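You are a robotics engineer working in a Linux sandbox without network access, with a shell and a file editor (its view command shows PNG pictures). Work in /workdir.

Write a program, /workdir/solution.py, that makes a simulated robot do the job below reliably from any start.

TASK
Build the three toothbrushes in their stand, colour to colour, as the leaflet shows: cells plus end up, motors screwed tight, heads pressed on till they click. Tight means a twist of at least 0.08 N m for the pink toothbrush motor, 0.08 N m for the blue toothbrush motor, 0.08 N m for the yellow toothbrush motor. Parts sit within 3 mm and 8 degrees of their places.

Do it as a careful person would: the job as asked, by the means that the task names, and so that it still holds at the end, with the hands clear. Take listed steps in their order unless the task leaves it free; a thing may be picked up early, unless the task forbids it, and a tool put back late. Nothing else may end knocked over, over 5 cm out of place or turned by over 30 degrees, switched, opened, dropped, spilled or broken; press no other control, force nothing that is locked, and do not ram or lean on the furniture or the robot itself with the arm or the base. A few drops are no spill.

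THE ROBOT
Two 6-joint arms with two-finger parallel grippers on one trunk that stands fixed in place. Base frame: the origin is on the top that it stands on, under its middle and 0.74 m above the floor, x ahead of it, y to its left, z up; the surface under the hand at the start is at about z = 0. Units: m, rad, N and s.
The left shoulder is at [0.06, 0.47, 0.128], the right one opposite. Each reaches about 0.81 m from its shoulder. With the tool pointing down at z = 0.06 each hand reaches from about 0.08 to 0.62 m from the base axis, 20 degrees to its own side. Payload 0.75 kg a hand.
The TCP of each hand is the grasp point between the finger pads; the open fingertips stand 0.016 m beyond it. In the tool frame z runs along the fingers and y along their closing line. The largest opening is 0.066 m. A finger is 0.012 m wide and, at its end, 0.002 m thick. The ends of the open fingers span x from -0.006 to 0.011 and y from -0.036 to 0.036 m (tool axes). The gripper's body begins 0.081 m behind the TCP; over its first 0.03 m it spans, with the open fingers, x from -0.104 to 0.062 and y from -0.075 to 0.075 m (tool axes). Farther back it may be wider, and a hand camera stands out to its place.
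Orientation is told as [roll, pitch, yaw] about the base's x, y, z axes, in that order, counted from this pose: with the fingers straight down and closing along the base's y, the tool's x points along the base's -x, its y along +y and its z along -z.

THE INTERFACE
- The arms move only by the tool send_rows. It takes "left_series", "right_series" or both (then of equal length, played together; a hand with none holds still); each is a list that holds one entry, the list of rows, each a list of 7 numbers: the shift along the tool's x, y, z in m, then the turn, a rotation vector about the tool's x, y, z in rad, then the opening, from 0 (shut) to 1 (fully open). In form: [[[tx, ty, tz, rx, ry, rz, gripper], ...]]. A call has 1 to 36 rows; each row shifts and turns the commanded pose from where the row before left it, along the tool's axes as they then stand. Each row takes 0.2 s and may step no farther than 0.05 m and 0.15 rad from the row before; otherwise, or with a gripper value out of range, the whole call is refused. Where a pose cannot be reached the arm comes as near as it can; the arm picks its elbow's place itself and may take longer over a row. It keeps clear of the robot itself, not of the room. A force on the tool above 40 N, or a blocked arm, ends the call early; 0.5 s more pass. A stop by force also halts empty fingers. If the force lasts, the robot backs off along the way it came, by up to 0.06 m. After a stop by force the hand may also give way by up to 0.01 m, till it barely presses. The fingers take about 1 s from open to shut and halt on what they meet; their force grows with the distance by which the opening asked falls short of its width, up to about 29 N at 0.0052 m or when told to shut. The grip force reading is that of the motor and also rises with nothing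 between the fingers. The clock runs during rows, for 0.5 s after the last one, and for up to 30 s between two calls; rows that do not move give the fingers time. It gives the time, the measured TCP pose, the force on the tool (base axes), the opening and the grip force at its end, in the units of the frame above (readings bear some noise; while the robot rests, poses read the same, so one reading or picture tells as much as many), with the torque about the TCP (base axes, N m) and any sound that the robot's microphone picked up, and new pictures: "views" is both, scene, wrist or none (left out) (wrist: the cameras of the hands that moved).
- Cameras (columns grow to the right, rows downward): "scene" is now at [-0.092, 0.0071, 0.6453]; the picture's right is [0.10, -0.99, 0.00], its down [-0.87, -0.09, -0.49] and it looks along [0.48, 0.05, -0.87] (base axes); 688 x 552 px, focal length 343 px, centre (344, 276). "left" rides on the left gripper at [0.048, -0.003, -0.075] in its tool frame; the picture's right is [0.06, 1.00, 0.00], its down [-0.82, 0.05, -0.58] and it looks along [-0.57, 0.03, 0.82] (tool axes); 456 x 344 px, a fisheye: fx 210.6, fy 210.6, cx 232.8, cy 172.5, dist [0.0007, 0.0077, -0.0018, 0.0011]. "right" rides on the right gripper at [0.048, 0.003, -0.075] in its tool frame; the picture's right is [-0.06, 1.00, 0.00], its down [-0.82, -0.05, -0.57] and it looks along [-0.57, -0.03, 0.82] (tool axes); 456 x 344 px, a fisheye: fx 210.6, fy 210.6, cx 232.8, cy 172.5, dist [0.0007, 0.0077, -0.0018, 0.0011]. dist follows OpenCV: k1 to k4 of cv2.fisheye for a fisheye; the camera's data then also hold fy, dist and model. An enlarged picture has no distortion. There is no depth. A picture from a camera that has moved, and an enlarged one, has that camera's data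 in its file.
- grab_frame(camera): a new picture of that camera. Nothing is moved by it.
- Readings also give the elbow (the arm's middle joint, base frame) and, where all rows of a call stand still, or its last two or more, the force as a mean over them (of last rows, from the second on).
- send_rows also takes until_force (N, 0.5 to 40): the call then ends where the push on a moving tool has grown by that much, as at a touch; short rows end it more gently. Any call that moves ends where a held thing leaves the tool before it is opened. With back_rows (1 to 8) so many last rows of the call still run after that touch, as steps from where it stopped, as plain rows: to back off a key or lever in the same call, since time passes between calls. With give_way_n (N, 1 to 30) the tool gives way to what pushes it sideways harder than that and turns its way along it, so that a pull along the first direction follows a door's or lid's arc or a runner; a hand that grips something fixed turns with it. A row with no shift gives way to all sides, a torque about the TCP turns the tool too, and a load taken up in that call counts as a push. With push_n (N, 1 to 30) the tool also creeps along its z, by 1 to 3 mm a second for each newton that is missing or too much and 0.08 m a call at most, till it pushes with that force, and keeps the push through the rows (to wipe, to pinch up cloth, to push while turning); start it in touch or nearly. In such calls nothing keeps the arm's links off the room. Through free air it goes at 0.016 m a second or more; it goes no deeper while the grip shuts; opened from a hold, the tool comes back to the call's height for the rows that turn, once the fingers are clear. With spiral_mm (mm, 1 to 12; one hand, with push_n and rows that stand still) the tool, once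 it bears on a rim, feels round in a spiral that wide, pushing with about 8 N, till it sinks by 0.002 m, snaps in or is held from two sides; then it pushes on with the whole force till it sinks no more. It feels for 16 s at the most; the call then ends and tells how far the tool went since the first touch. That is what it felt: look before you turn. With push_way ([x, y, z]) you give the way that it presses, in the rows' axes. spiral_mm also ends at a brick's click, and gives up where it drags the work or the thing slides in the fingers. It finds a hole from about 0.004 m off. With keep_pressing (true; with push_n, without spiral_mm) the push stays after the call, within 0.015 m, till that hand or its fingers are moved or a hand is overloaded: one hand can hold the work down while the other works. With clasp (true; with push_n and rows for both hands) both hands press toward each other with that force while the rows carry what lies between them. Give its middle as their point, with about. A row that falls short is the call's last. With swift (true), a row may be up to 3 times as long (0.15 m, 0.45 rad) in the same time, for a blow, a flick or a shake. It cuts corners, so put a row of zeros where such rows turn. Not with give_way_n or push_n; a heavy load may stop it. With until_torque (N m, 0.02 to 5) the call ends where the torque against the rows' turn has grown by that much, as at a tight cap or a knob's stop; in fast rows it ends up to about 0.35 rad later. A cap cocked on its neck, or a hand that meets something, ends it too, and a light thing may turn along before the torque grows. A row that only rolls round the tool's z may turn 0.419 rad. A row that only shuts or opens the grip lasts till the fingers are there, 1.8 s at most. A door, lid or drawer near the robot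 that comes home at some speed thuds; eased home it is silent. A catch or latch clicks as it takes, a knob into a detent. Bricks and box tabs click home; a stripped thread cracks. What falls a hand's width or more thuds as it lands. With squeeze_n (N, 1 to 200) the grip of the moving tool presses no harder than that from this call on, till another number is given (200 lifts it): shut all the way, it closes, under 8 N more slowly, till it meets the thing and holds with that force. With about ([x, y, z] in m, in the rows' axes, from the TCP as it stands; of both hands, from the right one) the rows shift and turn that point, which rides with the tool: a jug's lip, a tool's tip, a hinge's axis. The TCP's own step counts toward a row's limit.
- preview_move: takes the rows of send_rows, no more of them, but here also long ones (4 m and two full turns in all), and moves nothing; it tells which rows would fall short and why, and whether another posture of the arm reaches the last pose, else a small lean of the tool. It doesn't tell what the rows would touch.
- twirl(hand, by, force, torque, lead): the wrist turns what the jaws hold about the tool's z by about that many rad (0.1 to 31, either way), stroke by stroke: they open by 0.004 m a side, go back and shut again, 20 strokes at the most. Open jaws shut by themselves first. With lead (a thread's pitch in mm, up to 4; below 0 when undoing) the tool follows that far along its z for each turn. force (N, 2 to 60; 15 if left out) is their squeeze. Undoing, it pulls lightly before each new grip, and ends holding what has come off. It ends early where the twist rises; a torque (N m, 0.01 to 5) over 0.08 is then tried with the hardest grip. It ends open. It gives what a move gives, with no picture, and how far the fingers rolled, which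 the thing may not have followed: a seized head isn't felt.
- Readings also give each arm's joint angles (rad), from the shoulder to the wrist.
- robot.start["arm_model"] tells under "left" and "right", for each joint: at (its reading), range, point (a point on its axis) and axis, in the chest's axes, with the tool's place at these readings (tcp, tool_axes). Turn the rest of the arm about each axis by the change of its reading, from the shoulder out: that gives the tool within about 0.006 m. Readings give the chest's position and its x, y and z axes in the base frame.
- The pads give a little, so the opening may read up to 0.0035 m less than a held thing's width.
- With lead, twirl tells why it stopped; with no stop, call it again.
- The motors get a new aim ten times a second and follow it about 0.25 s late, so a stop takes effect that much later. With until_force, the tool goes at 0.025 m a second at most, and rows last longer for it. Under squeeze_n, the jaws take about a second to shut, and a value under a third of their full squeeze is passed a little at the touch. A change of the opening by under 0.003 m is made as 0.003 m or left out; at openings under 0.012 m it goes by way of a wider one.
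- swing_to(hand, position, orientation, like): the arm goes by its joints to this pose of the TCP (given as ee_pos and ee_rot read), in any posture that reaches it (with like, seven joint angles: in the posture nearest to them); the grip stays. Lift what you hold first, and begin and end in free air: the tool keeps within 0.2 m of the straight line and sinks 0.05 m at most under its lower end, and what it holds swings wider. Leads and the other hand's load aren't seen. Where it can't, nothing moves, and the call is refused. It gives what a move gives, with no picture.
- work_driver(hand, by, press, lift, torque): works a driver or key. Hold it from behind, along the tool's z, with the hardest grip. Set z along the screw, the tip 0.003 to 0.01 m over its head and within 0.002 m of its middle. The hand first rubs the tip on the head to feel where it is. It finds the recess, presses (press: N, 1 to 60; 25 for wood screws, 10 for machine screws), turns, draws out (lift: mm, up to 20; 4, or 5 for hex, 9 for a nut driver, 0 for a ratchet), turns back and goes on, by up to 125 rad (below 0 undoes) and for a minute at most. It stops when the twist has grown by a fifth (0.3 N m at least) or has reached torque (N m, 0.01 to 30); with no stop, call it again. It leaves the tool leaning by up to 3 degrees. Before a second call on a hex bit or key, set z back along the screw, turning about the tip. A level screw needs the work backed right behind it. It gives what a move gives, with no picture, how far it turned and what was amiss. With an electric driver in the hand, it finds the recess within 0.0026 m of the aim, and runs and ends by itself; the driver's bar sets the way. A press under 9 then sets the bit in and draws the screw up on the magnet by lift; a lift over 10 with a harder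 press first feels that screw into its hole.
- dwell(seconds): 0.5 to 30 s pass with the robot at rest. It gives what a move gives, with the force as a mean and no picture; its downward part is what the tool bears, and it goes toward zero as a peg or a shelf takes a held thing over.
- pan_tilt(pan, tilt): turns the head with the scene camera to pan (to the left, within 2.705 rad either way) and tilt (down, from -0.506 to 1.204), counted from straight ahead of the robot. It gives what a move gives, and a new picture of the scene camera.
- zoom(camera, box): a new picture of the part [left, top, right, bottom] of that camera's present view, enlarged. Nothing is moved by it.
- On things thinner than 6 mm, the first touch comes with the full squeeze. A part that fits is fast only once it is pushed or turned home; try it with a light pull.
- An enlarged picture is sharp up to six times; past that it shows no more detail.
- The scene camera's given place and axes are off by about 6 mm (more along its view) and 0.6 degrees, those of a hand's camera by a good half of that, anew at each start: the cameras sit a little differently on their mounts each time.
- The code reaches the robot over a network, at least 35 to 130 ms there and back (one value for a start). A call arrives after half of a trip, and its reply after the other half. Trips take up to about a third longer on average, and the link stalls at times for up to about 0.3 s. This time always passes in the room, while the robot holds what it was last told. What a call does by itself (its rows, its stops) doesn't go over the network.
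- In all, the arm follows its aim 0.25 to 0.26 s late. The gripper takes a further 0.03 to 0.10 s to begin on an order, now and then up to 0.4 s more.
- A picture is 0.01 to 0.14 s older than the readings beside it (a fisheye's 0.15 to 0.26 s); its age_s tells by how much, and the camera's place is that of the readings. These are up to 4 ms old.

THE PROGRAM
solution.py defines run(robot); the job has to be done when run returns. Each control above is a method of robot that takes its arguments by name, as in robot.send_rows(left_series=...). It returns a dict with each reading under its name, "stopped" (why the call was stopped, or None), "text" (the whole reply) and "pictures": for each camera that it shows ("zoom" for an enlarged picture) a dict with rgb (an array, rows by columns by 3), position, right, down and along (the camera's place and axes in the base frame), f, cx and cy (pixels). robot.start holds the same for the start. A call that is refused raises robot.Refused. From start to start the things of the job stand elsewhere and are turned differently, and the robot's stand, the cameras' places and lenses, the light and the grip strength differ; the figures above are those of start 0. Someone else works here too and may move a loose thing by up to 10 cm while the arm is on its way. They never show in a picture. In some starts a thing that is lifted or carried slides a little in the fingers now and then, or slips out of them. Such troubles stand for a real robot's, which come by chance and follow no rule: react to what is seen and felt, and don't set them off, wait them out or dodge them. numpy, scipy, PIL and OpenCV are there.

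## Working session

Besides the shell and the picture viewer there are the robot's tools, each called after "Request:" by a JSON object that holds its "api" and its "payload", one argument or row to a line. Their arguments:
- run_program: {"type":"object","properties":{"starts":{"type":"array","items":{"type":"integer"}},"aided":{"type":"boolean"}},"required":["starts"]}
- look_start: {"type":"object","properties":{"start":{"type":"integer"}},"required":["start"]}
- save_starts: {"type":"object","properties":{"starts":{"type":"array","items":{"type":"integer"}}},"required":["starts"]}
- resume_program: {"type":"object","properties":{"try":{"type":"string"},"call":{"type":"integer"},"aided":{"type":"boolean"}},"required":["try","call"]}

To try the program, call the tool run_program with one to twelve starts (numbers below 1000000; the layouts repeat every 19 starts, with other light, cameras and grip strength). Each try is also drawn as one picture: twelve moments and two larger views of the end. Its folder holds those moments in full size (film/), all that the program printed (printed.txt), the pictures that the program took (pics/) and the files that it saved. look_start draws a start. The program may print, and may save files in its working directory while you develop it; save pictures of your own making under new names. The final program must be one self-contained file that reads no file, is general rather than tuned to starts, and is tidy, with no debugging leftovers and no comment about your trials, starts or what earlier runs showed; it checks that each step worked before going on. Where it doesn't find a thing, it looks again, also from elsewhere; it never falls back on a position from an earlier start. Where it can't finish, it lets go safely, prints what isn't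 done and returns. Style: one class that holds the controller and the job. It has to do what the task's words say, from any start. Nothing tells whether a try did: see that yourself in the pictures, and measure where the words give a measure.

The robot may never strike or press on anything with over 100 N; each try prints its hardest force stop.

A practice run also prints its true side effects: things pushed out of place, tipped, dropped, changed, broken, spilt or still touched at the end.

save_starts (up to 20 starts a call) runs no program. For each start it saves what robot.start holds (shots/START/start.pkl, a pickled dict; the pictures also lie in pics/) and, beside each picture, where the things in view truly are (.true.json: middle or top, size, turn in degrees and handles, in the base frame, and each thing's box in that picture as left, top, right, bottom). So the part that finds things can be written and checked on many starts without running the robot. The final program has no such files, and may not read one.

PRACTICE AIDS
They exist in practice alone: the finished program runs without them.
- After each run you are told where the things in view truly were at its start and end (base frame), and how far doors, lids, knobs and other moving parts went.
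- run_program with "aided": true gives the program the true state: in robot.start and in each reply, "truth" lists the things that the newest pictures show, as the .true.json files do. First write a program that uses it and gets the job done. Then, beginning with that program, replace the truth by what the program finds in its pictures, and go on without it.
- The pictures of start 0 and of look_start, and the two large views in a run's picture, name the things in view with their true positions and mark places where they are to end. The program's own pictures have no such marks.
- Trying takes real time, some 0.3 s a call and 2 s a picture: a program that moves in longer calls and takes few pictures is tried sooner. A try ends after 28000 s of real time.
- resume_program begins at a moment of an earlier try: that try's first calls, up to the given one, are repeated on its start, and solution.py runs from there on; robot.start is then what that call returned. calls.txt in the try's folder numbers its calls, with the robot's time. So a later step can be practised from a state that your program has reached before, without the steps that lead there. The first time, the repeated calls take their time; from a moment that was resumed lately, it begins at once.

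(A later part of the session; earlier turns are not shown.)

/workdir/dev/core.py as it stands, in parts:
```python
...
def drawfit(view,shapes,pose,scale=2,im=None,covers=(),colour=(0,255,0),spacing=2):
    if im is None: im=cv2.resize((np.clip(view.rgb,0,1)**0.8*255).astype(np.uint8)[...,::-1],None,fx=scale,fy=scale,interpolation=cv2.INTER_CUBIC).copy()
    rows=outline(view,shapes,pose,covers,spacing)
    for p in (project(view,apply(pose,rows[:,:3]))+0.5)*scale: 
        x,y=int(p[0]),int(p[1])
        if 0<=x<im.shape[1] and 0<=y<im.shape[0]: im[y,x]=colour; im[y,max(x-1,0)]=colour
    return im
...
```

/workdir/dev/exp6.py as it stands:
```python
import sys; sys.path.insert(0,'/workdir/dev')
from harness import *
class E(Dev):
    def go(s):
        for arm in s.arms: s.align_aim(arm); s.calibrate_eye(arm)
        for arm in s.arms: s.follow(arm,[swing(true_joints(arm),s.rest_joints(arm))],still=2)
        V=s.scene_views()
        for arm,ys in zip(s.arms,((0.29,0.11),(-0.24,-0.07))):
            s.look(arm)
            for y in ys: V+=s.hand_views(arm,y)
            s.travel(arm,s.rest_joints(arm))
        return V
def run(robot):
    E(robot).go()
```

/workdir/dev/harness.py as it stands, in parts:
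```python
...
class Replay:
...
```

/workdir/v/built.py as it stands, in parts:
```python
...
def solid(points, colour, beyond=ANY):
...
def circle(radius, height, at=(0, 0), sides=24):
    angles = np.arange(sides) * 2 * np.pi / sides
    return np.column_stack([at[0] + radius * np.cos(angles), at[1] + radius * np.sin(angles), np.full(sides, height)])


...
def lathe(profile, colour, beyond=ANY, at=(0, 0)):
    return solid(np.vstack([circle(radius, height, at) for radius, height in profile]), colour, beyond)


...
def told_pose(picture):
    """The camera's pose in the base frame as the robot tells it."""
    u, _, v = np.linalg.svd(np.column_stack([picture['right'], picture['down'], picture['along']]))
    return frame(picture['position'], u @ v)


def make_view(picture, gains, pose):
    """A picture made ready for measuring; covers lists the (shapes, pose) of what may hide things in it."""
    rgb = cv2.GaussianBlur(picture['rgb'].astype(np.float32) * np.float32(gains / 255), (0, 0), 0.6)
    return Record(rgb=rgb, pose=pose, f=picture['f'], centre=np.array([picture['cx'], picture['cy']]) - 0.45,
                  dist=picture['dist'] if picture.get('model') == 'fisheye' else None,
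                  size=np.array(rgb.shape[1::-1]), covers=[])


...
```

```bash
cd /workdir; cat src/g_control.py
```

```text
# ---------------------------------------------------------------------------------------------------------------------
# The controller and the job

MOST_STEPS, MOST_TROUBLES = 90, 12


class ToothbrushBuilder:
    """Finds the parts, moves the arms and builds the toothbrushes step by step as the leaflet shows."""

    def __init__(self, robot):
        self.robot = robot
        self.arms = [make_arm(robot.start, name) for name in ('left', 'right')]
        self.gains = {name: white_gains(picture['rgb']) for name, picture in robot.start['pictures'].items()}
        self.parts = [make_part(kind, PURPLE if kind == 'cell' else colour) for kind in FORMS for colour in POCKET_Y]
        self.fixtures = fixed_obstacles()
        self.surroundings, self.covers, self.clicked = [], [], False
        self.note(robot.start)

    # Moving ----------------------------------------------------------------------------------------------------------

    def note(self, reply):
        for arm in self.arms:
            arm.read = solve_joints(arm, tool_reading(reply, arm.name))
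            arm.opening = reply[arm.name + '_opening']
        self.clicked = self.clicked or 'snap' in str(reply.get('heard'))
        return reply

    def known_parts(self, without=()):
        return [part for part in self.parts if part.pose is not None and not any(part is other for other in without)]

    def obstacles(self, without=()):
        """All that the hands must keep clear of: the fixtures, their surroundings, the robot itself and the parts."""
        return (self.fixtures + self.surroundings + robot_obstacles(self.arms)
                + [piece for part in self.known_parts(without) for piece in part_obstacles(part.form, part.pose)])

    def align_aim(self, arm):
        """Gives the arm an absolute aim in free air where it stands, after which its rows can be reckoned exactly."""
        arm.way, arm.trim = np.zeros(6), np.zeros(6)
        arm.aim = arm.read + lead(arm, arm.read)
        tool = links(arm, arm.aim).tool
        self.note(self.robot.swing_to(hand=arm.name, position=tool[:3, 3].tolist(), orientation=Rotation.from_matrix(
            tool[:3, :3] @ TOOL_DOWN).as_euler('xyz').tolist()))

    def send(self, arm, rows):
        reply = self.note(self.robot.send_rows(**{arm.name + '_series': [rows]}))
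        if reply['stopped']:
            arm.aim = arm.read
            raise RuntimeError(f"the {arm.name} arm was stopped: {reply['stopped']}")
        return reply

    def rows_along(self, arm, start, way, pace):
        """Rows that lead the arm evenly from these readings through these true joint angles."""
        way = np.vstack([start, read_joints(arm, way)])
        tools = links(arm, way).tool
        steps = np.array([offset(b, a) for a, b in zip(tools, tools[1:])])
        gone = np.cumsum([0, *np.maximum(norm(steps[:, :3]) / pace, norm(steps[:, 3:]) / min(6 * pace, 0.12)) + 1e-9])
        marks = np.linspace(0, gone[-1], int(np.ceil(gone[-1])) + 1)
        if len(marks) > 3:
            marks = np.concatenate([[0, marks[1] / 3], marks[1:-1], [marks[-1] - marks[1] / 3, marks[-1]]])
        rows, turned = [], start
        for joints in np.column_stack([np.interp(marks[1:], gone, angles) for angles in way.T]):
            moving = np.abs(joints - turned) > 0.0006
            arm.way, turned = np.where(moving, np.sign(joints - turned), arm.way), np.where(moving, joints, turned)
            rows += rows_to(arm, joints + lead(arm, joints) + arm.trim)
        return rows

    def follow(self, arm, legs, pace=0.035, still=0, trim=True):
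        """Moves along the legs, each a sequence of true joint angles; what it then lacks trims its further aims."""
        starts = [arm.read] + [read_joints(arm, leg[-1]) for leg in legs]
        rows = [row for start, leg in zip(starts, legs) for row in self.rows_along(arm, start, leg, pace)]
        rows += [[0.0] * 6 + [arm.grip]] * still
        for first in range(0, len(rows), 36):
            reply = self.send(arm, rows[first:first + 36])
        lag = arm.aim - arm.read - lead(arm, arm.read) - arm.trim
        if trim and np.abs(lag[:3]).max() > 0.04:
            self.trace('SHORT', lag=lag * 1000, q=arm.read)
            self.align_aim(arm)
            raise RuntimeError(f'the {arm.name} arm falls short of its aim')
        if trim:
            arm.trim = np.clip(arm.trim + 0.25 * np.clip(lag, -0.02, 0.02), -0.015, 0.015)
        return reply

    def slide(self, arm, tool, pace=0.015, **options):
        return self.follow(arm, [joints_for(arm, straight(tool_pose(arm), tool)[1:])], pace, **options)

    def jog(self, arm, turns):
        """Turns single joints; the others are relieved of all strain, so that their friction holds them."""
        arm.way = np.sign(turns)
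        self.send(arm, rows_to(arm, arm.read + turns + lead(arm, arm.read) + arm.trim))

    def home_in(self, arm, point, target, weights, within):
        """Jogs a point of the tool frame till its weighted miss of the target is small; tells whether it got there."""
        urge, log = np.zeros(6), []
        for attempt in range(25):
            place, slopes = point_slopes(arm, point)
            miss = weights @ (target - place)
            log.append(norm(miss) * 1000)
            if norm(miss) < within + 0.00003 * attempt:
                self.trace('  homed', log=np.array(log), d=(place - target) * 1000)
                return True
            if norm(target - place) > 0.008:
                break
            turns, before = least_jog(weights @ slopes, miss), arm.read
            urge = np.where(urge * turns > 0, urge, 0)
            self.jog(arm, turns + urge)
            urge = np.where(np.abs(arm.read - before) < 0.0007, np.clip(urge + 0.002 * np.sign(turns), -0.01, 0.01), 0)
        self.trace('  NOT homed', log=np.array(log), d=(place - target) * 1000)
        return False

    def settle(self, arm, tool, within=0.0005):
        """Corrects the fingertips' place, above all along their closing line; tells whether they got there."""
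        return self.home_in(arm, FINGERTIP * Z, apply(tool, FINGERTIP * Z), (tool[:3, :3] * [0.45, 1, 0.45]).T, within)

    def line_up(self, arm, mouth, height, within=0.0004):
        """Brings the held part's foot, at about this height, onto the arc on which the shoulder lowers it to the mouth."""
        foot, slopes = foot_slopes(arm)
        arc = slopes[:, 1] / slopes[2, 1]
        weights = np.diag([1, 1, 1.2]) - np.outer(arc, Z)
        return self.home_in(arm, arm.load.pose[:3, 3], mouth + arc * (height - mouth[2]), weights, within)

    def sink(self, arm, height):
        """Lowers the held part's foot to this height by the shoulder alone."""
        foot, slopes = foot_slopes(arm)
        self.jog(arm, np.eye(6)[1] * (height - foot[2]) / slopes[2, 1])

    def rise(self, arm, height, still=0):
        """Lifts the hand straight up by so much."""
        self.follow(arm, [raised(arm, true_joints(arm), height)], 0.015, still)

    def set_grip(self, arm, opening):
        arm.grip = float(np.clip(opening / FULL_OPENING, 0, 1))
        self.send(arm, [[0.0] * 6 + [arm.grip]])

    def travel(self, arm, goal, still=0):
        """Takes the arm round all obstacles to these true joint angles, with the other one out of its way."""
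        other = next(other for other in self.arms if other is not arm)
        if np.abs(goal - rest_joints(arm)).max() > 0:
            self.park(other)
        balls = hand_balls(max(arm.opening, arm.grip * FULL_OPENING))
        if arm.load:
            balls = np.vstack([balls, load_balls(arm.load.part, arm.load.pose)])
        hand = prism(tool_pose(other) @ frame((-0.02, 0, -0.11)), (0.09, 0.08, 0.13), 0.04)
        way = find_way(arm, true_joints(arm), goal, balls, self.obstacles() + [hand])
        if way.legs is None:
            raise RuntimeError(f'the {arm.name} arm finds no free way')
        legs = [leg for leg in way.legs if np.abs(leg[-1] - leg[0]).max() > 0.002] or [goal[None]]
        self.follow(arm, legs, 0.035 if way.lack < 0.004 else 0.018, still)
        self.trace('travelled', arm=arm.name, lack=way.lack * 1000, n=way.count, d=offset(tool_pose(arm), tool_pose(arm, goal)) * 1000, trim=arm.trim * 1000)

    def may_reach(self, arm, tool, backoff):
        """Whether the robot lets the hand work at this pose; it is asked where the pose lies near the arm's own foot."""
        postures = joints_for(arm, np.array([tool, tool @ frame(-backoff * Z), shifted(tool, 0.03 * Z)]))
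        room = foot_room(arm, postures)
        if room.min() > 0.015:
            return True
        joints = read_joints(arm, postures[np.argmin(room)])
        tools = links(arm, np.linspace(arm.aim, joints + lead(arm, joints), 7)).tool
        rows = [[*offset(inverse(a) @ b, np.eye(4)).tolist(), arm.grip] for a, b in zip(tools, tools[1:])]
        short = self.robot.preview_move(**{arm.name + '_series': [rows]}).get(arm.name + ' hand would fall short', '')
        barred = str(len(rows)) in short.split('(')[0]
        self.trace('PREVIEW', room=room * 1000, barred=barred)
        arm.barred += [(tool, room.min())] * barred
        return not barred

    def park(self, arm):
        if np.abs(true_joints(arm) - rest_joints(arm)).max() > 0.15:
            self.travel(arm, rest_joints(arm), still=2)

    # Seeing ----------------------------------------------------------------------------------------------------------

    def enlarge(self, camera, view, points, least=45, most=110):
        """An enlarged view of these points of the world, taken from where the view was."""
        pixels = project(view, points)
        half = np.clip(np.ptp(pixels, axis=0).max() / 2 + 12, least, most)
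        middle = np.clip((pixels.min(0) + pixels.max(0)) / 2, half, view.size - half)
        box = [int(value) for value in (*(middle - half), *(middle + half))]
        return make_view(self.robot.zoom(camera=camera, box=box)['pictures']['zoom'], self.gains[camera], view.pose)

    def grab(self, camera):
        picture = self.robot.grab_frame(camera=camera)['pictures'][camera]
        return make_view(picture, self.gains[camera], told_pose(picture))

    def locate_board(self):
        """Finds the board with the scene camera or, failing that, with a hand's; gives the scene camera's views of the work."""
        for camera in ('scene', 'left', 'right'):
            view = self.grab(camera)
            board = find_board(view)
            if board is not None:
                break
        else:
            raise RuntimeError('the board is not found')
        for arm in self.arms:
            if norm(offset(base_pose(arm, arm.errors) @ board, np.eye(4))[:2]) > 0.03:
                arm.base, arm.errors[BASE] = inverse(flattened(board)), 0
                arm.spread[BASE, BASE] += np.diag(ERROR_SPREAD[BASE] ** 2) * (arm.sighted is not None)
        if camera != 'scene':
            return []
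        view.pose = inverse(board) @ view.pose
        views = [self.enlarge('scene', view, rectangle((-0.17, 0.17), (y - 0.12, y + 0.12), 0.03), most=150)
                 for y in (-0.24, 0.03, 0.30)]
        found = fit(views, BOARD, np.eye(4), np.diag([0.003] * 3 + [0.01] * 3) ** 2, (8, 4, 3, 2), spacing=7)
        self.trace('scene', hits=found.hits, share=found.share, d=offset(found.pose, np.eye(4)) * 1000)
        for view in views:
            view.pose = inverse(found.pose) @ view.pose
        return views

    def snap(self, arm, *details):
        """Takes the hand camera's picture and an enlarged one of each detail, a set of points of the world."""
        view = self.grab(arm.name)
        view.pose = camera_pose(arm, arm.errors)
        return [view] + [self.enlarge(arm.name, view, points) for points in details]

    def pose_views(self, arm, views):
        hand = [(finger_shapes(arm.opening), tool_pose(arm))]
        for view in views:
            view.pose, view.covers = camera_pose(arm, arm.errors), hand

    def part_covers(self, without=()):
        return [(part.shapes, part.pose) for part in self.known_parts(without)]

    def look(self, arm, *details):
        """Takes pictures with the hand camera and corrects the arm's errors by where the board shows in them."""
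        forget_local_errors(arm)
        views = self.snap(arm, *details)
        self.pose_views(arm, views)
        expected = views[0].pose
        slopes = error_slopes(arm, lambda errors: expected @ inverse(camera_pose(arm, errors)))
        covers = self.part_covers() + ([(arm.load.part.shapes, tool_pose(arm) @ arm.load.pose)] if arm.load else [])
        for _ in range(2):
            spread = slopes @ arm.spread @ slopes.T
            reaches = (24, 16, 10, 6, 3) if np.trace(spread[:3, :3]) > 0.005 ** 2 else (8, 5, 3)
            spread = 4 * spread + np.diag([0.001] * 3 + [0.004] * 3) ** 2
            board = fit(views[:1], BOARD, np.eye(4), spread, reaches, covers)
            board = fit(views, BOARD, board.pose, spread, (8, 5, 3, 2), covers, 7)
            self.trace('look', arm=arm.name, hits=board.hits, share=board.share, d=offset(board.pose, np.eye(4)) * 1000, n=board.expected)
            if shows_board(board):
                learn_errors(arm, slopes, offset(board.pose, np.eye(4)), board.information / 2)
                self.pose_views(arm, views)
            if board.expected < 120 or board.share > 0.2:
                return views
            arm.spread[BASE, BASE] += np.diag(ERROR_SPREAD[BASE] ** 2)
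        raise RuntimeError('the board is not where it was')

    def calibrate_eye(self, arm):
        """Finds where the hand camera sits by the outlines of the fingertips."""
        tips = apply(tool_pose(arm), [(0.02, 0.034, FINGERTIP), (-0.01, -0.034, 0)])
        view = self.snap(arm, tips)[1]
        view.pose = expected = eye_pose(arm, arm.errors)
        shapes = finger_shapes(arm.opening, -0.014)
        for shape in shapes:
            near_tip = shape.ends[:, :, 2].max(axis=1) > 0
            shape.ends, shape.faces = shape.ends[near_tip], shape.faces[near_tip]
        slopes = error_slopes(arm, lambda errors: expected @ inverse(eye_pose(arm, errors)))
        found = fit([view], shapes, np.eye(4), slopes @ arm.spread @ slopes.T, (40, 24, 12, 6, 3, 2))
        self.trace('eye', arm=arm.name, hits=found.hits, share=found.share, d=offset(found.pose, np.eye(4)) * 1000)
        if found.share > 0.4:
            information = np.linalg.inv(np.linalg.inv(found.information + np.eye(6)) + np.eye(6) * 0.0003 ** 2)
            learn_errors(arm, slopes, offset(found.pose, np.eye(4)), information)
        return found.share > 0.4

    def measure_load(self, arm, view):
        """Finds how the held part sits between the fingers; tells whether it was seen there."""
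        tool, part = tool_pose(arm), arm.load.part
        start = tool @ arm.load.pose
        pivot = lever(start[:3, 3] - apply(tool, (PAD_X, 0, FINGERTIP - 0.004))) @ np.kron(np.eye(2), tool[:3, :3])
        fits = []
        for loose, reaches in ((1, (24, 16, 10, 6, 4, 3, 2)), (4, (64, 48, 32, 20, 12, 6, 4, 3, 2))):
            spread = pivot @ np.diag([0.002 * loose, 0.0003, 0.002 * loose, 0.03, 0.08 * loose, 0.03]) ** 2 @ pivot.T
            spread[3:, 3:] += np.outer(start[:3, 2], start[:3, 2]) * 0.1 ** 2 * (part.form.symmetry > 1)
            fits.append(fit([view], part.shapes, start, spread, reaches, [(BOARD, np.eye(4))] + self.part_covers(), 4, 0.5))
            if fits[0].share > 0.55:
                break
        found = best_fit(fits)
        self.trace('load', part=part.name, hits=found.hits, share=found.share, views=[view], shapes=part.shapes, pose=found.pose, d=offset(inverse(tool) @ found.pose, arm.load.pose) * 1000, true=part, n=len(fits))
        seen = found.share > 0.35 and found.hits > 30
        if seen:
            arm.load.pose = inverse(tool) @ found.pose
        return seen

    def stack(self, pocket):
        return [part for part in self.parts if part.pocket == pocket]

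    def measure_stack(self, view, pocket):
        """Fits all that is in this pocket as one thing; gives its handle's pose, as expected if it is not made out."""
        stack = self.stack(pocket)
        shapes, start = [moved(shape, over_handle(part)) for part in stack for shape in part.shapes], stack[0].pose
        found = fit_near(view, shapes, start, stack_spread(start, 0.0005, 0.004), (12, 8, 5, 3, 2),
                         [(BOARD, np.eye(4))] + self.part_covers(stack), 0.5)
        self.trace('stack', top=stack[-1].name, hits=found.hits, share=found.share, views=[view], shapes=shapes, pose=found.pose,
                   at=apply(found.pose @ over_handle(stack[-1]), stack[-1].form.length * Z) * 1000, axis=found.pose[:2, 2] * 1000)
        return found.pose if found.share > 0.3 and found.hits > 15 else start

    def refit(self, part, view, spread, least):
        """Fits a part again near where it is thought to be; tells whether it was seen there."""
        covers, loose = [(BOARD, np.eye(4))] + self.part_covers([part]), part.pocket is None
        found = best_fit([fit_near(view, part.shapes, part.pose, spread, (*wide, 12, 6, 4, 3, 2), covers, 0.3 if loose else 0.5)
                          for wide in ((), (20,), (48, 32, 20))])
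        found = best_fit([found] + [fit_near(view, part.shapes, start, spread, (8, 5, 3, 2), covers, 0.3)
                                    for start, spread in lookalikes(part, found.pose) if loose])
        self.trace('refit', part=part.name, hits=found.hits, share=found.share, views=[view], shapes=part.shapes, pose=found.pose,
                   d=offset(found.pose, part.pose) * 1000, true=part)
        seen = found.share > least and found.hits > 15
        if seen:
            part.pose = ring_pose(found.pose, part.pose) if part.kind == 'ring' else found.pose
        return seen

    def hand_views(self, arm, y):
        """Enlarged views from above of the strip of the work that runs across the board at this y."""
        joints = vantage(arm, np.array([0, y, 0]), 0.35, -arm.side * np.pi / 2, self.obstacles())
        if joints is None:
            return []
        self.travel(arm, joints, still=2)
        return self.look(arm, *(rectangle((x - 0.09, x + 0.09), (y - 0.1, y + 0.1), 0.02) for x in (-0.09, 0.09)))[1:]

    def find_surroundings(self, views):
        """Finds the leaflet and any heap on the table, and takes them out of the evidence."""
        leaflet = find_leaflet(views)
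        covers = [] if leaflet is None else [(LEAFLET, leaflet)]
        self.surroundings = [prism(pose @ LEAFLET_FACE @ frame((0.149, 0, -0.04)), (0.149, 0.21, 0.04)) for _, pose in covers]
        blank(views, covers + [(BOARD[:2], np.eye(4))])
        for middle, radius in find_clutter(views):
            self.surroundings.append(post(frame([*middle, 0]), radius - 0.008, 0, radius))
            covers.append(([lathe([(radius, 0), (radius, 0.3 * radius), (0.5 * radius, 0.8 * radius)], ANY)], frame([*middle, 0])))
            self.trace('clutter', at=middle * 1000, r=radius * 1000)
        self.covers = covers + [(BOARD, np.eye(4))]

    def find_parts(self, views, wanted, spots, rounds):
        """Searches the views for the wanted parts over these spots; the best fits that do not overlap are taken."""
        for part in wanted:
            part.pose = None
        blank(views, self.covers[:-1] + [(BOARD[:2], np.eye(4))] + self.part_covers())
        for least, count, contrary in rounds:
            for view in views:
                view.evidence = np.maximum(view.evidence, -contrary)
            missing = [part for part in wanted if part.pose is None and (least < 0.55 or part.kind != 'ring')]
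            hiding = self.covers + self.part_covers()
            fits = [(name, found) for name, part in {part.name: part for part in missing}.items()
                    for found in find_candidates(views, part, spots, hiding, count + (part.kind == 'cell'))]
            taken = []
            for name, found in sorted(fits, key=lambda pair: -pair[1].share ** 3 * pair[1].hits):
                part = next((part for part in missing if part.name == name and part.pose is None), None)
                self.trace('cand', name=name, hits=found.hits, share=found.share, at=found.pose[:3, 3] * 1000, axis=found.pose[:3, 2])
                if part and found.share > least and found.hits > 15 and not self.overlaps(part, found.pose):
                    part.pose = found.pose
                    taken.append((part.shapes, part.pose))
                    self.trace('FOUND', name=name, hits=found.hits, share=found.share, least=least)
            blank(views, taken)

    def overlaps(self, part, pose):
        """Whether the part's axis would run through another part, the stand or, unless it is upright, a holder."""
        others = [piece for other in self.known_parts() for piece in part_obstacles(other.form, other.pose)]
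        axis = apply(pose, np.outer([0.2, 0.5, 0.8], part.form.length * Z))
        return gaps(axis, 0.0, others + self.fixtures[1:2 if abs(pose[2, 2]) > 0.9 else None]).min() < 0.0005

    def survey(self):
        """Looks the work over from the scene camera and from both hands, and finds all loose parts anew."""
        for arm in self.arms:
            self.set_grip(arm, FULL_OPENING)
            self.park(arm)
        views, wanted = self.locate_board(), [part for part in self.parts if part.pocket is None]
        spots = lattice(np.arange(-0.3, 0.3, 0.004), np.arange(-0.5, 0.52, 0.004))
        for strips, rounds in ((((0.29, 0.11), (-0.24, -0.07)), 3), (((0.40, 0.19, 0.02), (-0.33, -0.15)), 4)):
            for arm, places in zip(self.arms, strips):
                self.look(arm)
                for y in places:
                    views += self.hand_views(arm, y)
                self.park(arm)
            weigh_colours(views)
            self.find_surroundings(views)
            self.find_parts(views, wanted, spots, SEARCH_ROUNDS[:rounds])
            if all(part.pose is not None for part in wanted):
                break
```

```bash
cd /workdir; cat src/h_handling.py; cat dev/u7.py dev/u4.py
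```

```text
    # Handling --------------------------------------------------------------------------------------------------------

    def inspect(self, arm, part):
        """Measures a loose part from where the hand is; if it has gone, searches the hand camera's whole view."""
        views = self.look(arm, corners(part, part.pose))
        height, tilt, least = (0.0005, 0.01, 0.3) if part.pose[2, 2] > 0.9 else (0.002, 0.1, 0.42)
        if self.refit(part, views[-1], pose_spread(part, part.pose, 0.004, height, tilt, 0.15), least):
            return
        spots = part.pose[:2, 3] + lattice(*[np.arange(-0.16, 0.16, 0.004)] * 2)
        weigh_colours(views)
        self.find_parts(views, [part], spots, SEARCH_ROUNDS[:3])
        if part.pose is None:
            raise RuntimeError(f'the {part.name} is not where it was')

    def come_near(self, move):
        """Brings the hand near the part and measures it; tells whether the planned grasp is still a good one."""
        arm, part, planned = move.arm, move.part, move.part.pose @ move.grasp
        arm.grip = (move.width + SPARE_OPENINGS[-1]) / FULL_OPENING
        self.travel(arm, joints_for(arm, planned @ frame(-move.backoff * Z)), still=2)
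        self.inspect(arm, part)
        change = offset(part.pose @ move.grasp, planned)
        costs = rate_stations(arm, np.array([planned, part.pose @ move.grasp]), move.width + SPARE_OPENINGS[0],
                              np.full(2, move.backoff), 0.03, self.obstacles([part]), 0.0006)
        self.trace('  rerated', costs=costs, change=change * 1000)
        return norm(change[:3]) < 0.012 and norm(change[3:]) < 0.2 and costs[1] < costs[0] + 1.5

    def take(self, move):
        """Picks the part up; gives False, with the hand empty, if it misses."""
        arm, part = move.arm, move.part
        tool, back = part.pose @ move.grasp, frame(-move.backoff * Z)
        opening = roomy_opening(arm, tool, move.width, self.obstacles([part]))
        arm.grip, before = opening / FULL_OPENING, tool @ frame(-max(move.backoff - 0.018, 0.02) * Z)
        self.slide(arm, tool @ back)
        self.slide(arm, before)
        self.settle(arm, before, 0.0008)
        self.slide(arm, tool @ frame(-0.004 * Z), 0.01)
        self.trace('  near', d=offset(tool_pose(arm), tool @ frame(-0.004 * Z)) * 1000, op=arm.opening * 1000)
        self.slide(arm, tool, trim=False)
        if self.settle(arm, tool):
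            self.jog(arm, np.zeros(6))
            self.set_grip(arm, 0)
        self.trace('  shut', op=arm.opening * 1000, d=offset(tool_pose(arm), tool) * 1000)
        if not -0.006 < arm.opening - move.width < 0.002:
            arm.shunned.insert(0, tool)
            self.set_grip(arm, opening)
            self.slide(arm, tool @ back, trim=False)
            self.align_aim(arm)
            return False
        held = inverse(tool_pose(arm)) @ part.pose
        middle = apply(held, apply(move.grasp, PAD_X * X)[2] * Z)
        arm.load = Record(part=part, pose=shifted(held, -middle[1] * Y), width=move.width, backoff=move.backoff)
        part.pose = None
        self.rise(arm, 0.03)
        return True

    def hold_at(self, arm, pose):
        """The tool's pose that brings the held part to this pose."""
        if arm.opening < arm.load.width - 0.006:
            raise RuntimeError(f'the {arm.load.part.name} has slipped out of the fingers')
        return pose @ inverse(arm.load.pose)

    def lower(self, arm, goal, forces):
        """Lowers the held part straight to the goal or till it clicks; where it sticks, the next of the forces is used."""
        trim = arm.trim
        for force in forces:
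            while foot_height(arm) > goal[2, 3] + 0.001 and not self.clicked:
                foot, slopes = foot_slopes(arm)
                step = min(foot[2] - goal[2, 3], 0.002 if force else 0.008)
                arm.trim = trim - force * GIVE_PER_LOAD * slopes[2]
                self.slide(arm, self.hold_at(arm, shifted(goal, (foot[2] - step - goal[2, 3]) * Z)), 0.006, trim=False)
                self.trace('  lower', f=force, d=(foot_slopes(arm)[0] - goal[:3, 3]) * 1000, F=self.force(arm), click=self.clicked)
                if foot[2] - foot_height(arm) < step / 3:
                    break
        arm.trim = trim
        self.jog(arm, np.zeros(6))

    def let_go(self, arm):
        load, tool = arm.load, tool_pose(arm)
        self.set_grip(arm, roomy_opening(arm, tool, load.width, self.obstacles()))
        load.part.pose, arm.load = tool @ load.pose, None
        self.trace('  opened', d=offset(tool_pose(arm), tool) * 1000, foot=load.part.pose[:3, 3] * 1000)
        self.slide(arm, tool @ frame(-load.backoff * Z), still=2)

    def set_down(self, move):
        """Sets the held part down at the move's goal."""
        arm, part = move.arm, move.part
        self.travel(arm, joints_for(arm, self.hold_at(arm, shifted(move.goal, 0.02 * Z))), still=2)
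        self.measure_load(arm, self.look(arm, corners(part, tool_pose(arm) @ arm.load.pose))[-1])
        self.slide(arm, self.hold_at(arm, shifted(move.goal, 0.006 * Z)))
        self.lower(arm, shifted(move.goal, -0.0015 * Z), [0, 2])
        self.let_go(arm)
        part.pose = shifted(move.goal, (part.pose - move.goal)[:3, 3] * [1, 1, 0])
        self.inspect(arm, part)

    def look_at_joint(self, arm, pocket):
        """Takes a view of the held part and of the work under it, and measures the part in it."""
        part = arm.load.part
        held = corners(part, tool_pose(arm) @ arm.load.pose)
        view = self.look(arm, np.vstack([held, circle(0.013, part.form.mouth - 0.025, (0, POCKET_Y[pocket]))]))[-1]
        self.measure_load(arm, view)
        view.covers = view.covers + [(part.shapes, tool_pose(arm) @ arm.load.pose)]
        return view

    def find_mouth(self, arm, pocket):
        """Measures the held part and what it goes into or onto; gives the middle of that thing's mouth."""
        view, height = self.look_at_joint(arm, pocket), arm.load.part.form.mouth
        if not self.stack(pocket):
            return over_pocket(pocket, height)[:3, 3]
        handle = self.measure_stack(view, pocket)
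        return apply(handle, (height - handle[2, 3]) * Z)

    def has_caught(self, arm, pocket, entered):
        """Tries a motor or a head with a light pull: once it has caught, it lifts the work, and the white stem on
        which it sits is no longer seen where it stood. If that place is hidden, the depth that it entered tells."""
        radius, top = STEMS[arm.load.part.kind]
        self.rise(arm, 0.015, still=2)
        view = self.look_at_joint(arm, pocket)
        seen = stem_saturations(view, over_pocket(pocket, top)[:3, 3], radius, self.part_covers(self.stack(pocket)))
        self.trace('  pulled', n=len(seen), sat=np.percentile(seen, [10, 25, 50]) * 100 if len(seen) else 0, entered=entered, foot=foot_height(arm) * 1000, views=[view], shapes=arm.load.part.shapes, pose=tool_pose(arm) @ arm.load.pose)
        return np.percentile(seen, 10) > 0.3 if len(seen) > 12 else entered

    def check_room(self, arm, pose):
        """Makes sure that the hand, as it now holds the part, can bring it to this pose."""
        joints = joints_for(arm, self.hold_at(arm, pose)[None])
        room = clearance(arm, joints, hand_balls(arm.load.width + 0.003), self.obstacles())
        self.trace('  room', room=room * 1000, slack=slack(arm, joints))
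        if room[0] < -0.005 or slack(arm, joints)[0] < -0.07:
            raise RuntimeError(f'the {arm.load.part.name} has slid too far in the fingers')

    def approach(self, arm, goal, pocket, aside):
        """Lines the held part up just over its mouth, to which the goal is moved; tells whether that worked."""
        form = arm.load.part.form
        for _ in range(3):
            goal[:3, 3] = self.find_mouth(arm, pocket) + aside
            self.check_room(arm, shifted(goal, (form.seat - form.mouth) * Z))
            joints = hover_joints(arm, goal, form.rim + 0.012)
            if np.abs(joints - true_joints(arm)).max() < 0.06:
                break
            self.follow(arm, [joints[None]], 0.015, still=2)
        self.follow(arm, [hover_joints(arm, goal, form.rim + 0.005)[None]], 0.015)
        if form.rim > form.mouth:
            if not self.line_up(arm, goal[:3, 3], form.rim + 0.005, 0.001):
                return False
            self.sink(arm, form.mouth + 0.005)
        return self.line_up(arm, goal[:3, 3], form.mouth + 0.005)

    def enter(self, arm, level):
        """Sinks the held part lightly; tells whether it has gone in past a rim at this level."""
        depth = level - arm.load.part.form.entry
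        for harder in (0.0015, 0.003, 0.004):
            self.sink(arm, depth - harder)
            self.trace('  sunk', at=foot_slopes(arm)[0] * 1000, F=self.force(arm))
            if foot_height(arm) < depth:
                return True
        return False

    def push_home(self, arm, goal):
        """Takes the held part from its mouth down to its seat, a head till it clicks; tells whether it got there."""
        part = arm.load.part
        seat = shifted(goal, (part.form.seat - goal[2, 3]) * Z)
        if part.kind != 'head':
            self.lower(arm, seat, [0, 3, 6])
            return foot_height(arm) < part.form.seat + 0.008
        self.lower(arm, shifted(seat, -0.004 * Z), range(3, 25, 3))
        return self.clicked or (self.measure_load(arm, self.look(arm, corners(part, seat))[-1])
                                and foot_height(arm) < part.form.home + 0.001)

    def seat(self, move):
        """Brings the held part to its pocket and into its seat, feeling round for the mouth if it does not go in."""
        arm, part, form = move.arm, move.part, move.part.form
        goal = shifted(move.goal, (form.mouth - form.seat) * Z) @ frame(axes=rotation(HEAD_TURN * Z * (part.kind == 'head')))
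        self.travel(arm, hover_joints(arm, goal, form.rim + 0.012), still=2)
        level = form.mouth
        for aside in 0.0012 * np.array([0 * X, 0 * X, X, Y, -X, -Y, 0 * X, X + Y, -X - Y, X - Y, Y - X]):
            self.clicked = False
            if self.approach(arm, goal, move.pocket, aside):
                entered, stop = self.enter(arm, level), foot_height(arm)
                if part.kind == 'motor' or part.kind == 'head' and not entered:
                    entered = self.has_caught(arm, move.pocket, entered)
                if entered and self.push_home(arm, goal):
                    break
                level = np.clip(stop, level, form.mouth + 0.002)
            self.rise(arm, max(form.rim + 0.008 - foot_height(arm), 0.001))
            self.follow(arm, [hover_joints(arm, goal, form.rim + 0.012)[None]], 0.015, still=2)
        else:
            raise RuntimeError(f'the {part.name} does not go in')
        self.clicked = False
        self.let_go(arm)
        if not self.confirm(arm, part, move.pocket, (None, 0.8, -0.8)):
            raise RuntimeError(f'the {part.name} is not in its seat')

    def confirm(self, arm, part, pocket, headings):
        """Whether the part is seen in its seat in this pocket from one of the headings; None stands for from here."""
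        seat = over_pocket(pocket, part.form.seat if part.kind == 'motor' else part.form.home)
        for heading in headings:
            part.pose, part.pocket = seat, pocket
            if heading is not None:
                joints = vantage(arm, seat[:3, 3], 0.2, heading - arm.side * np.pi / 2, self.obstacles())
                if joints is None:
                    continue
                self.travel(arm, joints, still=2)
            view = self.look(arm, corners(part, seat))[-1]
            if part.kind == 'cell' and shows_inside(view, pocket):
                break
            if self.refit(part, view, stack_spread(seat, 0.002, 0.01), 0.35) and norm((part.pose - seat)[:3, 3]) < 0.003:
                part.pose, part.done = seat, part.kind != 'motor'
                return True
        part.pose, part.pocket = seat, None
        return False

    def screw(self, motor):
        """Turns the motor down on its handle, a few strokes at a time, till the twist tells that it is tight."""
        grasps = np.array([frame((TWIRL_HEIGHT + FINGERTIP) * Z, rotation(spin * Z) @ TOOL_DOWN) for spin in SPINS])
        tools, back, tight = frame(motor.pose[:3, 3]) @ grasps, frame(-0.055 * Z), False
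        costs = [rate_stations(arm, tools, TWIRL_OPENING, np.full(len(tools), 0.055), 0, self.obstacles([motor]))
                 + np.abs(joints_for(arm, tools)[:, 5]) / 10 for arm in self.arms]
        number, spin = np.unravel_index(np.argmin(costs), np.shape(costs))
        arm, tool = self.arms[number], tools[spin]
        self.trace('SCREW', arm=arm.name, cost=np.min(costs))
        arm.grip = TWIRL_OPENING / FULL_OPENING
        self.travel(arm, joints_for(arm, tool @ back), still=2)
        for _ in range(8):
            motor.pose = over_pocket(motor.pocket, motor.pose[2, 3])
            if not self.refit(motor, self.look(arm, corners(motor, motor.pose))[-1], stack_spread(motor.pose, 0.002, 0.01), 0.4):
                raise RuntimeError(f'the {motor.name} is not seen on its handle')
            if tight and motor.pose[2, 3] < motor.form.home + 0.0025:
                motor.pose, motor.done = over_pocket(motor.pocket, motor.form.home), True
                return
            tool = frame(apply(motor.pose, TWIRL_HEIGHT * Z) + FINGERTIP * Z, tool[:3, :3])
            self.slide(arm, tool @ frame(-0.035 * Z))
            self.slide(arm, tool)
            self.home_in(arm, np.zeros(3), tool[:3, 3], np.diag([1, 1, 0.3]), 0.0008)
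            if tight:
                self.robot.twirl(hand=arm.name, by=-2, force=15, lead=-THREAD_PITCH)
            reply = self.note(self.robot.twirl(hand=arm.name, by=7, force=15, torque=TIGHT_TWIST, lead=THREAD_PITCH))
            self.trace('twirled', d=offset(tool_pose(arm), tool) * 1000, op=arm.opening * 1000, x=self.extra(reply))
            tight = 'twist' in (reply['stopped'] or '')
            motor.pose[2, 3] = max(motor.pose[2, 3] - reply['fingers rolled'] * THREAD_PITCH / 2000 / np.pi, motor.form.home)
            arm.way, arm.grip = np.zeros(6), min(arm.opening / FULL_OPENING, 1)
            arm.aim = arm.read + lead(arm, arm.read) + arm.trim
            self.rise(arm, 0.055)
            self.align_aim(arm)
            arm.grip = TWIRL_OPENING / FULL_OPENING
            self.follow(arm, [swing(true_joints(arm), joints_for(arm, tool @ back))], still=2)
        raise RuntimeError(f'the {motor.name} does not come tight')

"""first survey of logged runs with the present code (as far as the log has the pictures)"""
from q2 import *
for run in sys.argv[1:]:
    R=Replay('/workdir/runs/'+run); log=io.StringIO(); b=Dev(R,log); b.prepare(); t0=time.process_time()
    try: b.survey(); end=''
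    except EOFError as e: end=f'(needs more views {e})'
    T={}
    for e in R.L.values():
        if e[0]<=R._n:
            for t in e[3].get('truth',[]): T[(t['name'],tuple(np.round(t['centre'],2)))]=t
    T=list(T.values()); hd=[t for t in T if 'pink bristled' in t['name']][0]['centre']; B=frame((hd[0]+0.002,hd[1]+0.191,0))
    cells=[l.split('share=')[1].split()[0] for l in log.getvalue().split('\n') if 'FOUND name=dry' in l]
    print(run,R._n,end,f'{time.process_time()-t0:.0f}s',cells,*compare(b,T,B),flush=True)
import sys; sys.path.insert(0,'/workdir/dev')
from harness import *
run='/workdir/runs/'+sys.argv[1]
class S(Dev):
    verbose=1
    def trace(s,label,views=None,shapes=None,pose=None,true=None,**kw):
        if label in('cand','FOUND') and sys.argv[2] in kw['name'] or label=='clutter': super().trace(label,**kw)
    def find_parts(s,views,*a):
        s.V=views; super().find_parts(views,*a)
b=S(Replay(run),sys.stdout); b.prepare()
try: b.survey()
except EOFError as e: print('eof',e)
p=b.part(sys.argv[2]); print(b.true(p), len(b.V))
pt=np.array(eval(sys.argv[3]))/1000; I=[]
for v in b.V:
    px=project(v,pt)
    if in_picture(v,px):
        im=drawfit(v,p.shapes,p.pose,3); I.append(cv2.getRectSubPix(im,(300,300),tuple(map(float,px*3))))
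cv2.imwrite('/workdir/v/a.png',np.hstack(I[:7]))
```

```bash
cd /workdir; cat dev/harness.py; cat dev/q2.py; cat dev/full.py; cat dev/core.py dev/ed.py
```

```text
"""dev wrapper: trace, log, checkpoints, replay"""
from core import *
from lib import Logger,load
import time,pickle,json
from PIL import Image
def fmt(v):
    return np.array2string(v,precision=1,separator=' ').replace('\n','') if isinstance(v,np.ndarray) else f'{v:.3g}' if isinstance(v,float) else str(v)
class Replay:
    class Refused(Exception): pass
    def __init__(s,run,first=0,check=True):
        s.run=run; s.L={e[0]:e for e in load(run)}; s._n=first; s.check=check
        s.nums=sorted({int(f.split('/')[-1].split('_')[0]) for f in glob.glob(run+'/pics/[0-9]*.png')}); s.start=s.reply(first)
    def reply(s,n):
        r=dict(s.L[n][3]); P={}
        for c,p in r['pictures'].items(): P[c]=dict(p,rgb=np.array(Image.open(f'{s.run}/pics/{s.nums[r["pic"]]:03d}_{c}.png').convert('RGB')))
        r['pictures']=P; return r
    def __getattr__(s,name):
        def g(**kw):
            s._n+=1
            if s._n not in s.L: raise EOFError(s._n)
            if s.L[s._n][1]!=name: raise EOFError(f'diverged at {s._n}: {name} vs {s.L[s._n][1]}')
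            return s.reply(s._n)
        return g
class Dev(ToothbrushBuilder):
    def __init__(s,robot,log=None,state=None):
        s.log=log or open('trace.txt','w'); s.t=0; s.npic=0; s.truth={}; s.live=not isinstance(robot,Replay) and not hasattr(type(robot),'mock'); s.cpu0=time.process_time()
        robot=Logger(robot) if s.live else robot
        if state is None: super().__init__(robot)
        else: s.__dict__.update(state); s.robot=robot; s.note(robot.start)
    def checkpoint(s,what=''):
        if s.live:
            s.note(s.robot.dwell(seconds=0.5)); os.makedirs('ck',exist_ok=True)
            pickle.dump({k:v for k,v in s.__dict__.items() if k not in('robot','log','live','cpu0','last')},open(f'ck/{s.robot._n}_{s.t:.2f}.pkl','wb'))
        else: s.note(s.robot.dwell(seconds=0.5))
        s.trace('CHECKPOINT',what=what,cpu=time.process_time()-s.cpu0)
    def note(s,reply):
        s.t=reply['t']; s.last=reply
        if reply.get('stopped'): s.trace('STOP',why=reply['stopped'])
        return super().note(reply)
    def grab(s,camera):
        r=s.robot.grab_frame(camera=camera); p=r['pictures'][camera]; s.truth=r.get('truth',[])
        for t in s.truth:
            if 'pink bristled' in t['name'] and not hasattr(s,'B'): s.B=frame((t['centre'][0]+0.002,t['centre'][1]+0.191,0))
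        return make_view(p,s.gains[camera],told_pose(p))
    def true(s,p,pose=None):
        pose=p.pose if pose is None else pose
        C=[t for t in s.truth if t['name'].endswith(p.kind) and (p.kind=='cell' or t['name'].startswith(COLOUR_NAMES[p.colour]))]
        if not C or not hasattr(s,'B'): return '?'
        c=apply(pose,p.form.length/2*Z); t=min(C,key=lambda t:norm(apply(inverse(s.B),t['centre'])-c))
        return f"{fmt(apply(inverse(s.B),t['centre'])*1000)}y{t['yaw']}t{t['tilt']}"
    def trace(s,label,views=None,shapes=None,pose=None,true=None,**kw):
        if label=='cand' and not getattr(s,'verbose',0): return
        if true is not None: kw['mid']=apply(pose,true.form.length/2*Z)*1000; kw['spin']=np.degrees(np.arctan2(pose[1,0],pose[0,0])); kw['tilt']=np.degrees(np.arccos(min(pose[2,2],1))); kw['true']=s.true(true,pose); kw.pop('at',0)
        if views:
            s.npic+=1; cv2.imwrite(f'f{s.npic:03d}_{label}.jpg',drawfit(views[-1],shapes,pose,1)); kw['pic']=s.npic
        print(f'{s.t:6.1f} #{getattr(s.robot,"_n",0) if hasattr(s,"robot") else 0}',label,' '.join(f'{k}={fmt(v)}' for k,v in kw.items()),file=s.log,flush=True)
    def send(s,arm,rows,**kw):
        before=arm.read; r=super().send(arm,rows,**kw)
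        if s.extra(r)!={'stopped':None}: s.trace('EXTRA',x=s.extra(r))
        if s.live:
            with open('moves.pkl','ab') as f: pickle.dump((arm.name,before,arm.read,arm.aim,arm.way.copy(),len(rows),kw,links(arm,arm.read).loads,r['stopped']),f)
        return r
    def extra(s,r): return {k:v for k,v in r.items() if not k.startswith(('left','right','chest','head')) and k not in('t','text','truth','pictures')}
    def force(s,arm): return np.array(s.last[arm.name+'_contact_force'],float)
    def advance(s):
        s.checkpoint(); return super().advance()
    def part(s,name): return [p for p in s.parts if p.name==name][0]
def make(cls,robot):
    if robot.start['t']<0.01: return cls(robot)
    C=[]
    for f in glob.glob('/workdir/runs/*/ck/*.pkl'):
        if abs(float(f.split('_')[-1][:-4])-robot.start['t'])<0.006: C.append(f)
    print('resuming from',C)
    return cls(robot,state=pickle.load(open(sorted(C)[-1],'rb')))
from exp6 import *
import io
def survey_run(s): return sorted(glob.glob(f'/workdir/runs/01[789]_start{s}'))[-1]
def truths(R):
    T={}
    for e in R.L.values():
        for t in e[3].get('truth',[]): T[(t['name'],tuple(np.round(t['centre'],2)))]=t
    T=list(T.values()); hd=[t for t in T if 'pink bristled' in t['name']][0]['centre']; return T,frame((hd[0]+0.002,hd[1]+0.191,0))
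def compare(b,T,B):
    out=[]
    for p in b.parts:
        if p.pose is None: out.append(f'{p.name}:MISSING'); continue
        c=apply(p.pose,[-0.002*(p.kind=='head'),0,p.form.length/2]); C=[t for t in T if t['name'].endswith(p.kind) and (p.kind=='cell' or t['name'].startswith(COLOUR_NAMES[p.colour]))]
        t=min(C,key=lambda t:norm(apply(inverse(B),t['centre'])-c)); d=(c-apply(inverse(B),t['centre']))*1000; tilt=np.degrees(np.arccos(p.pose[2,2])); dt=tilt-t['tilt']
        if p.kind=='ring' and t['tilt']==180: dt=tilt
        sp=0
        if p.kind in('handle','head') and t['tilt']==0: per=180 if p.kind=='handle' else 360; sp=(np.degrees(np.arctan2(p.pose[1,0],p.pose[0,0]))-t['yaw']-90+per/2)%per-per/2
        if norm(d)>2.5 or abs(dt)>5 or abs(sp)>12: out.append(f'{p.name}:d{d.round()} tilt{dt:.0f} spin{sp:.0f}')
    return out
def getviews(s):
    V,T,B,st=pickle.load(open(f'/workdir/v/views_{s}.pkl','rb')); st["clicked"]=False
    for v in V: v.rgb=v.rgb.astype(np.float32)
    return V,T,B,st
if __name__=='__main__':
  os.chdir('/workdir/v')
  for s in map(int,sys.argv[1:]):
    V,T,B,st=getviews(s); log=io.StringIO(); b=E(Replay(survey_run(s)),log,st); b.parts=[make_part(p.kind,p.colour) for p in b.parts]; t0=time.process_time()
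    weigh_colours(V)
    b.find_surroundings(V); t1=time.process_time()
    b.find_parts(V,b.parts,lattice(np.arange(-0.25,0.26,0.004),np.arange(-0.45,0.5,0.004)),SEARCH_ROUNDS)
    open(f'q2_{s}.txt','w').write(log.getvalue()); print(s,f'{t1-t0:.1f}s {time.process_time()-t1:.1f}s',*compare(b,T,B),flush=True)
    pickle.dump({k:v for k,v in b.__dict__.items() if k not in('robot','log','live','cpu0','last')},open(f'state_{s}.pkl','wb'))
    continue
    ims=[]
    for v in V:
        sc=1 if v.dist is None else 1.5; im=None
        for p in b.parts:
            if p.pose is not None: im=drawfit(v,p.shapes,p.pose,sc,im,[(BOARD,np.eye(4))],spacing=2)
        ims.append(im)
    from sheet import sheet; sheet(ims,f'q2_{s}.jpg',4,480,400)
import sys; sys.path.insert(0,'/workdir/dev')
from harness import *
import traceback
class E(Dev):
    def prepare(s):
        if s.t<0.01: super().prepare()
        else: s.skip=True
    def survey(s):
        if not s.__dict__.pop('skip',False): super().survey()
    def advance(s):
        if s.t>1900 or s.__dict__.get('nt',0)>3: raise EOFError('dev cap')
        super().advance()
    def clear_hands(s):
        s.nt=s.__dict__.get('nt',0)+1; super().clear_hands()
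    def go(s): s.build()
def run(robot):
    b=make(E,robot)
    try: b.go()
    except Exception: print(traceback.format_exc()[-300:])
    print(f't={b.t:.0f}')
"""dev access to the pieces in src/"""
import glob,sys,os
sys.path.insert(0,'/workdir/dev')
_dir=os.environ.get('SRC','/workdir/src')
_src=''.join(open(f).read() for f in sorted(glob.glob(_dir+'/[a-z]_*.py')))
_built='/workdir/v/built.py' if _dir=='/workdir/src' else _dir+'/built.py'
open(_built,'w').write(_src)
exec(compile(_src,_built,'exec'))
np.set_printoptions(precision=2,suppress=True,linewidth=200)
def drawfit(view,shapes,pose,scale=2,im=None,covers=(),colour=(0,255,0),spacing=2):
    if im is None: im=cv2.resize((np.clip(view.rgb,0,1)**0.8*255).astype(np.uint8)[...,::-1],None,fx=scale,fy=scale,interpolation=cv2.INTER_CUBIC).copy()
    rows=outline(view,shapes,pose,covers,spacing)
    for p in (project(view,apply(pose,rows[:,:3]))+0.5)*scale: 
        x,y=int(p[0]),int(p[1])
        if 0<=x<im.shape[1] and 0<=y<im.shape[0]: im[y,x]=colour; im[y,max(x-1,0)]=colour
    return im
def pics(run):
    from lib import load
    L=load(run); fs=sorted(glob.glob(run+'/pics/*.png')); nums=sorted({f.split('/')[-1][:3] for f in fs if '_' in f})
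    E=[e for e in L if e[3]['pictures']]
    return L,[(e,{c:f'{run}/pics/{n}_{c}.png' for c in e[3]['pictures']}) for e,n in zip(E,nums)]
def sub(path,a,b,n=1):
    path='/workdir/src/'+path; s=open(path).read(); assert s.count(a)>=1,(path,a); assert n==0 or s.count(a)==n,(path,a,s.count(a)); open(path,'w').write(s.replace(a,b))
A,B,C,D,E,F,G,H,I='a_geometry.py b_things.py c_vision.py d_arm.py e_plan.py f_search.py g_control.py h_handling.py i_job.py'.split()
```

```bash
cd /workdir; export OMP_NUM_THREADS=1; cat > dev/u9.py <<'E'
import sys; sys.path.insert(0,'/workdir/dev')
from harness import *
MAST=[lathe([(0.045,0),(0.045,0.02),(0.028,0.1)],BLACK),solid(np.vstack([circle(0.024,0.08,(-0.01,0)),circle(0.024,0.45,(-0.12,0))]),BLACK)]
I=[]
for r in sys.argv[1:]:
    R=Replay('/workdir/runs/'+r); p=R.start['pictures']['scene']; v=make_view(p,np.ones(3),told_pose(p))
    print(r,p['position'])
    I.append(drawfit(v,MAST,np.eye(4),1,colour=(0,0,255)))
I=[cv2.resize(i,(800,int(800*i.shape[0]/i.shape[1]))) for i in I]
h=max(i.shape[0] for i in I); I=[np.pad(i,[(0,h-i.shape[0]),(0,0),(0,0)]) for i in I]
cv2.imwrite('/workdir/v/a.png',np.vstack([np.hstack(I[:2]),np.hstack(I[2:4])]))
E
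python3 dev/u9.py 029_start27 029_start24 029_start32 029_start35
```

```text
029_start27 [-0.5929  0.318   0.8046]
029_start24 [-0.3364  0.5061  1.077 ]
029_start32 [-0.4881  0.3832  0.9639]
029_start35 [-0.5961  0.605   1.4549]
```

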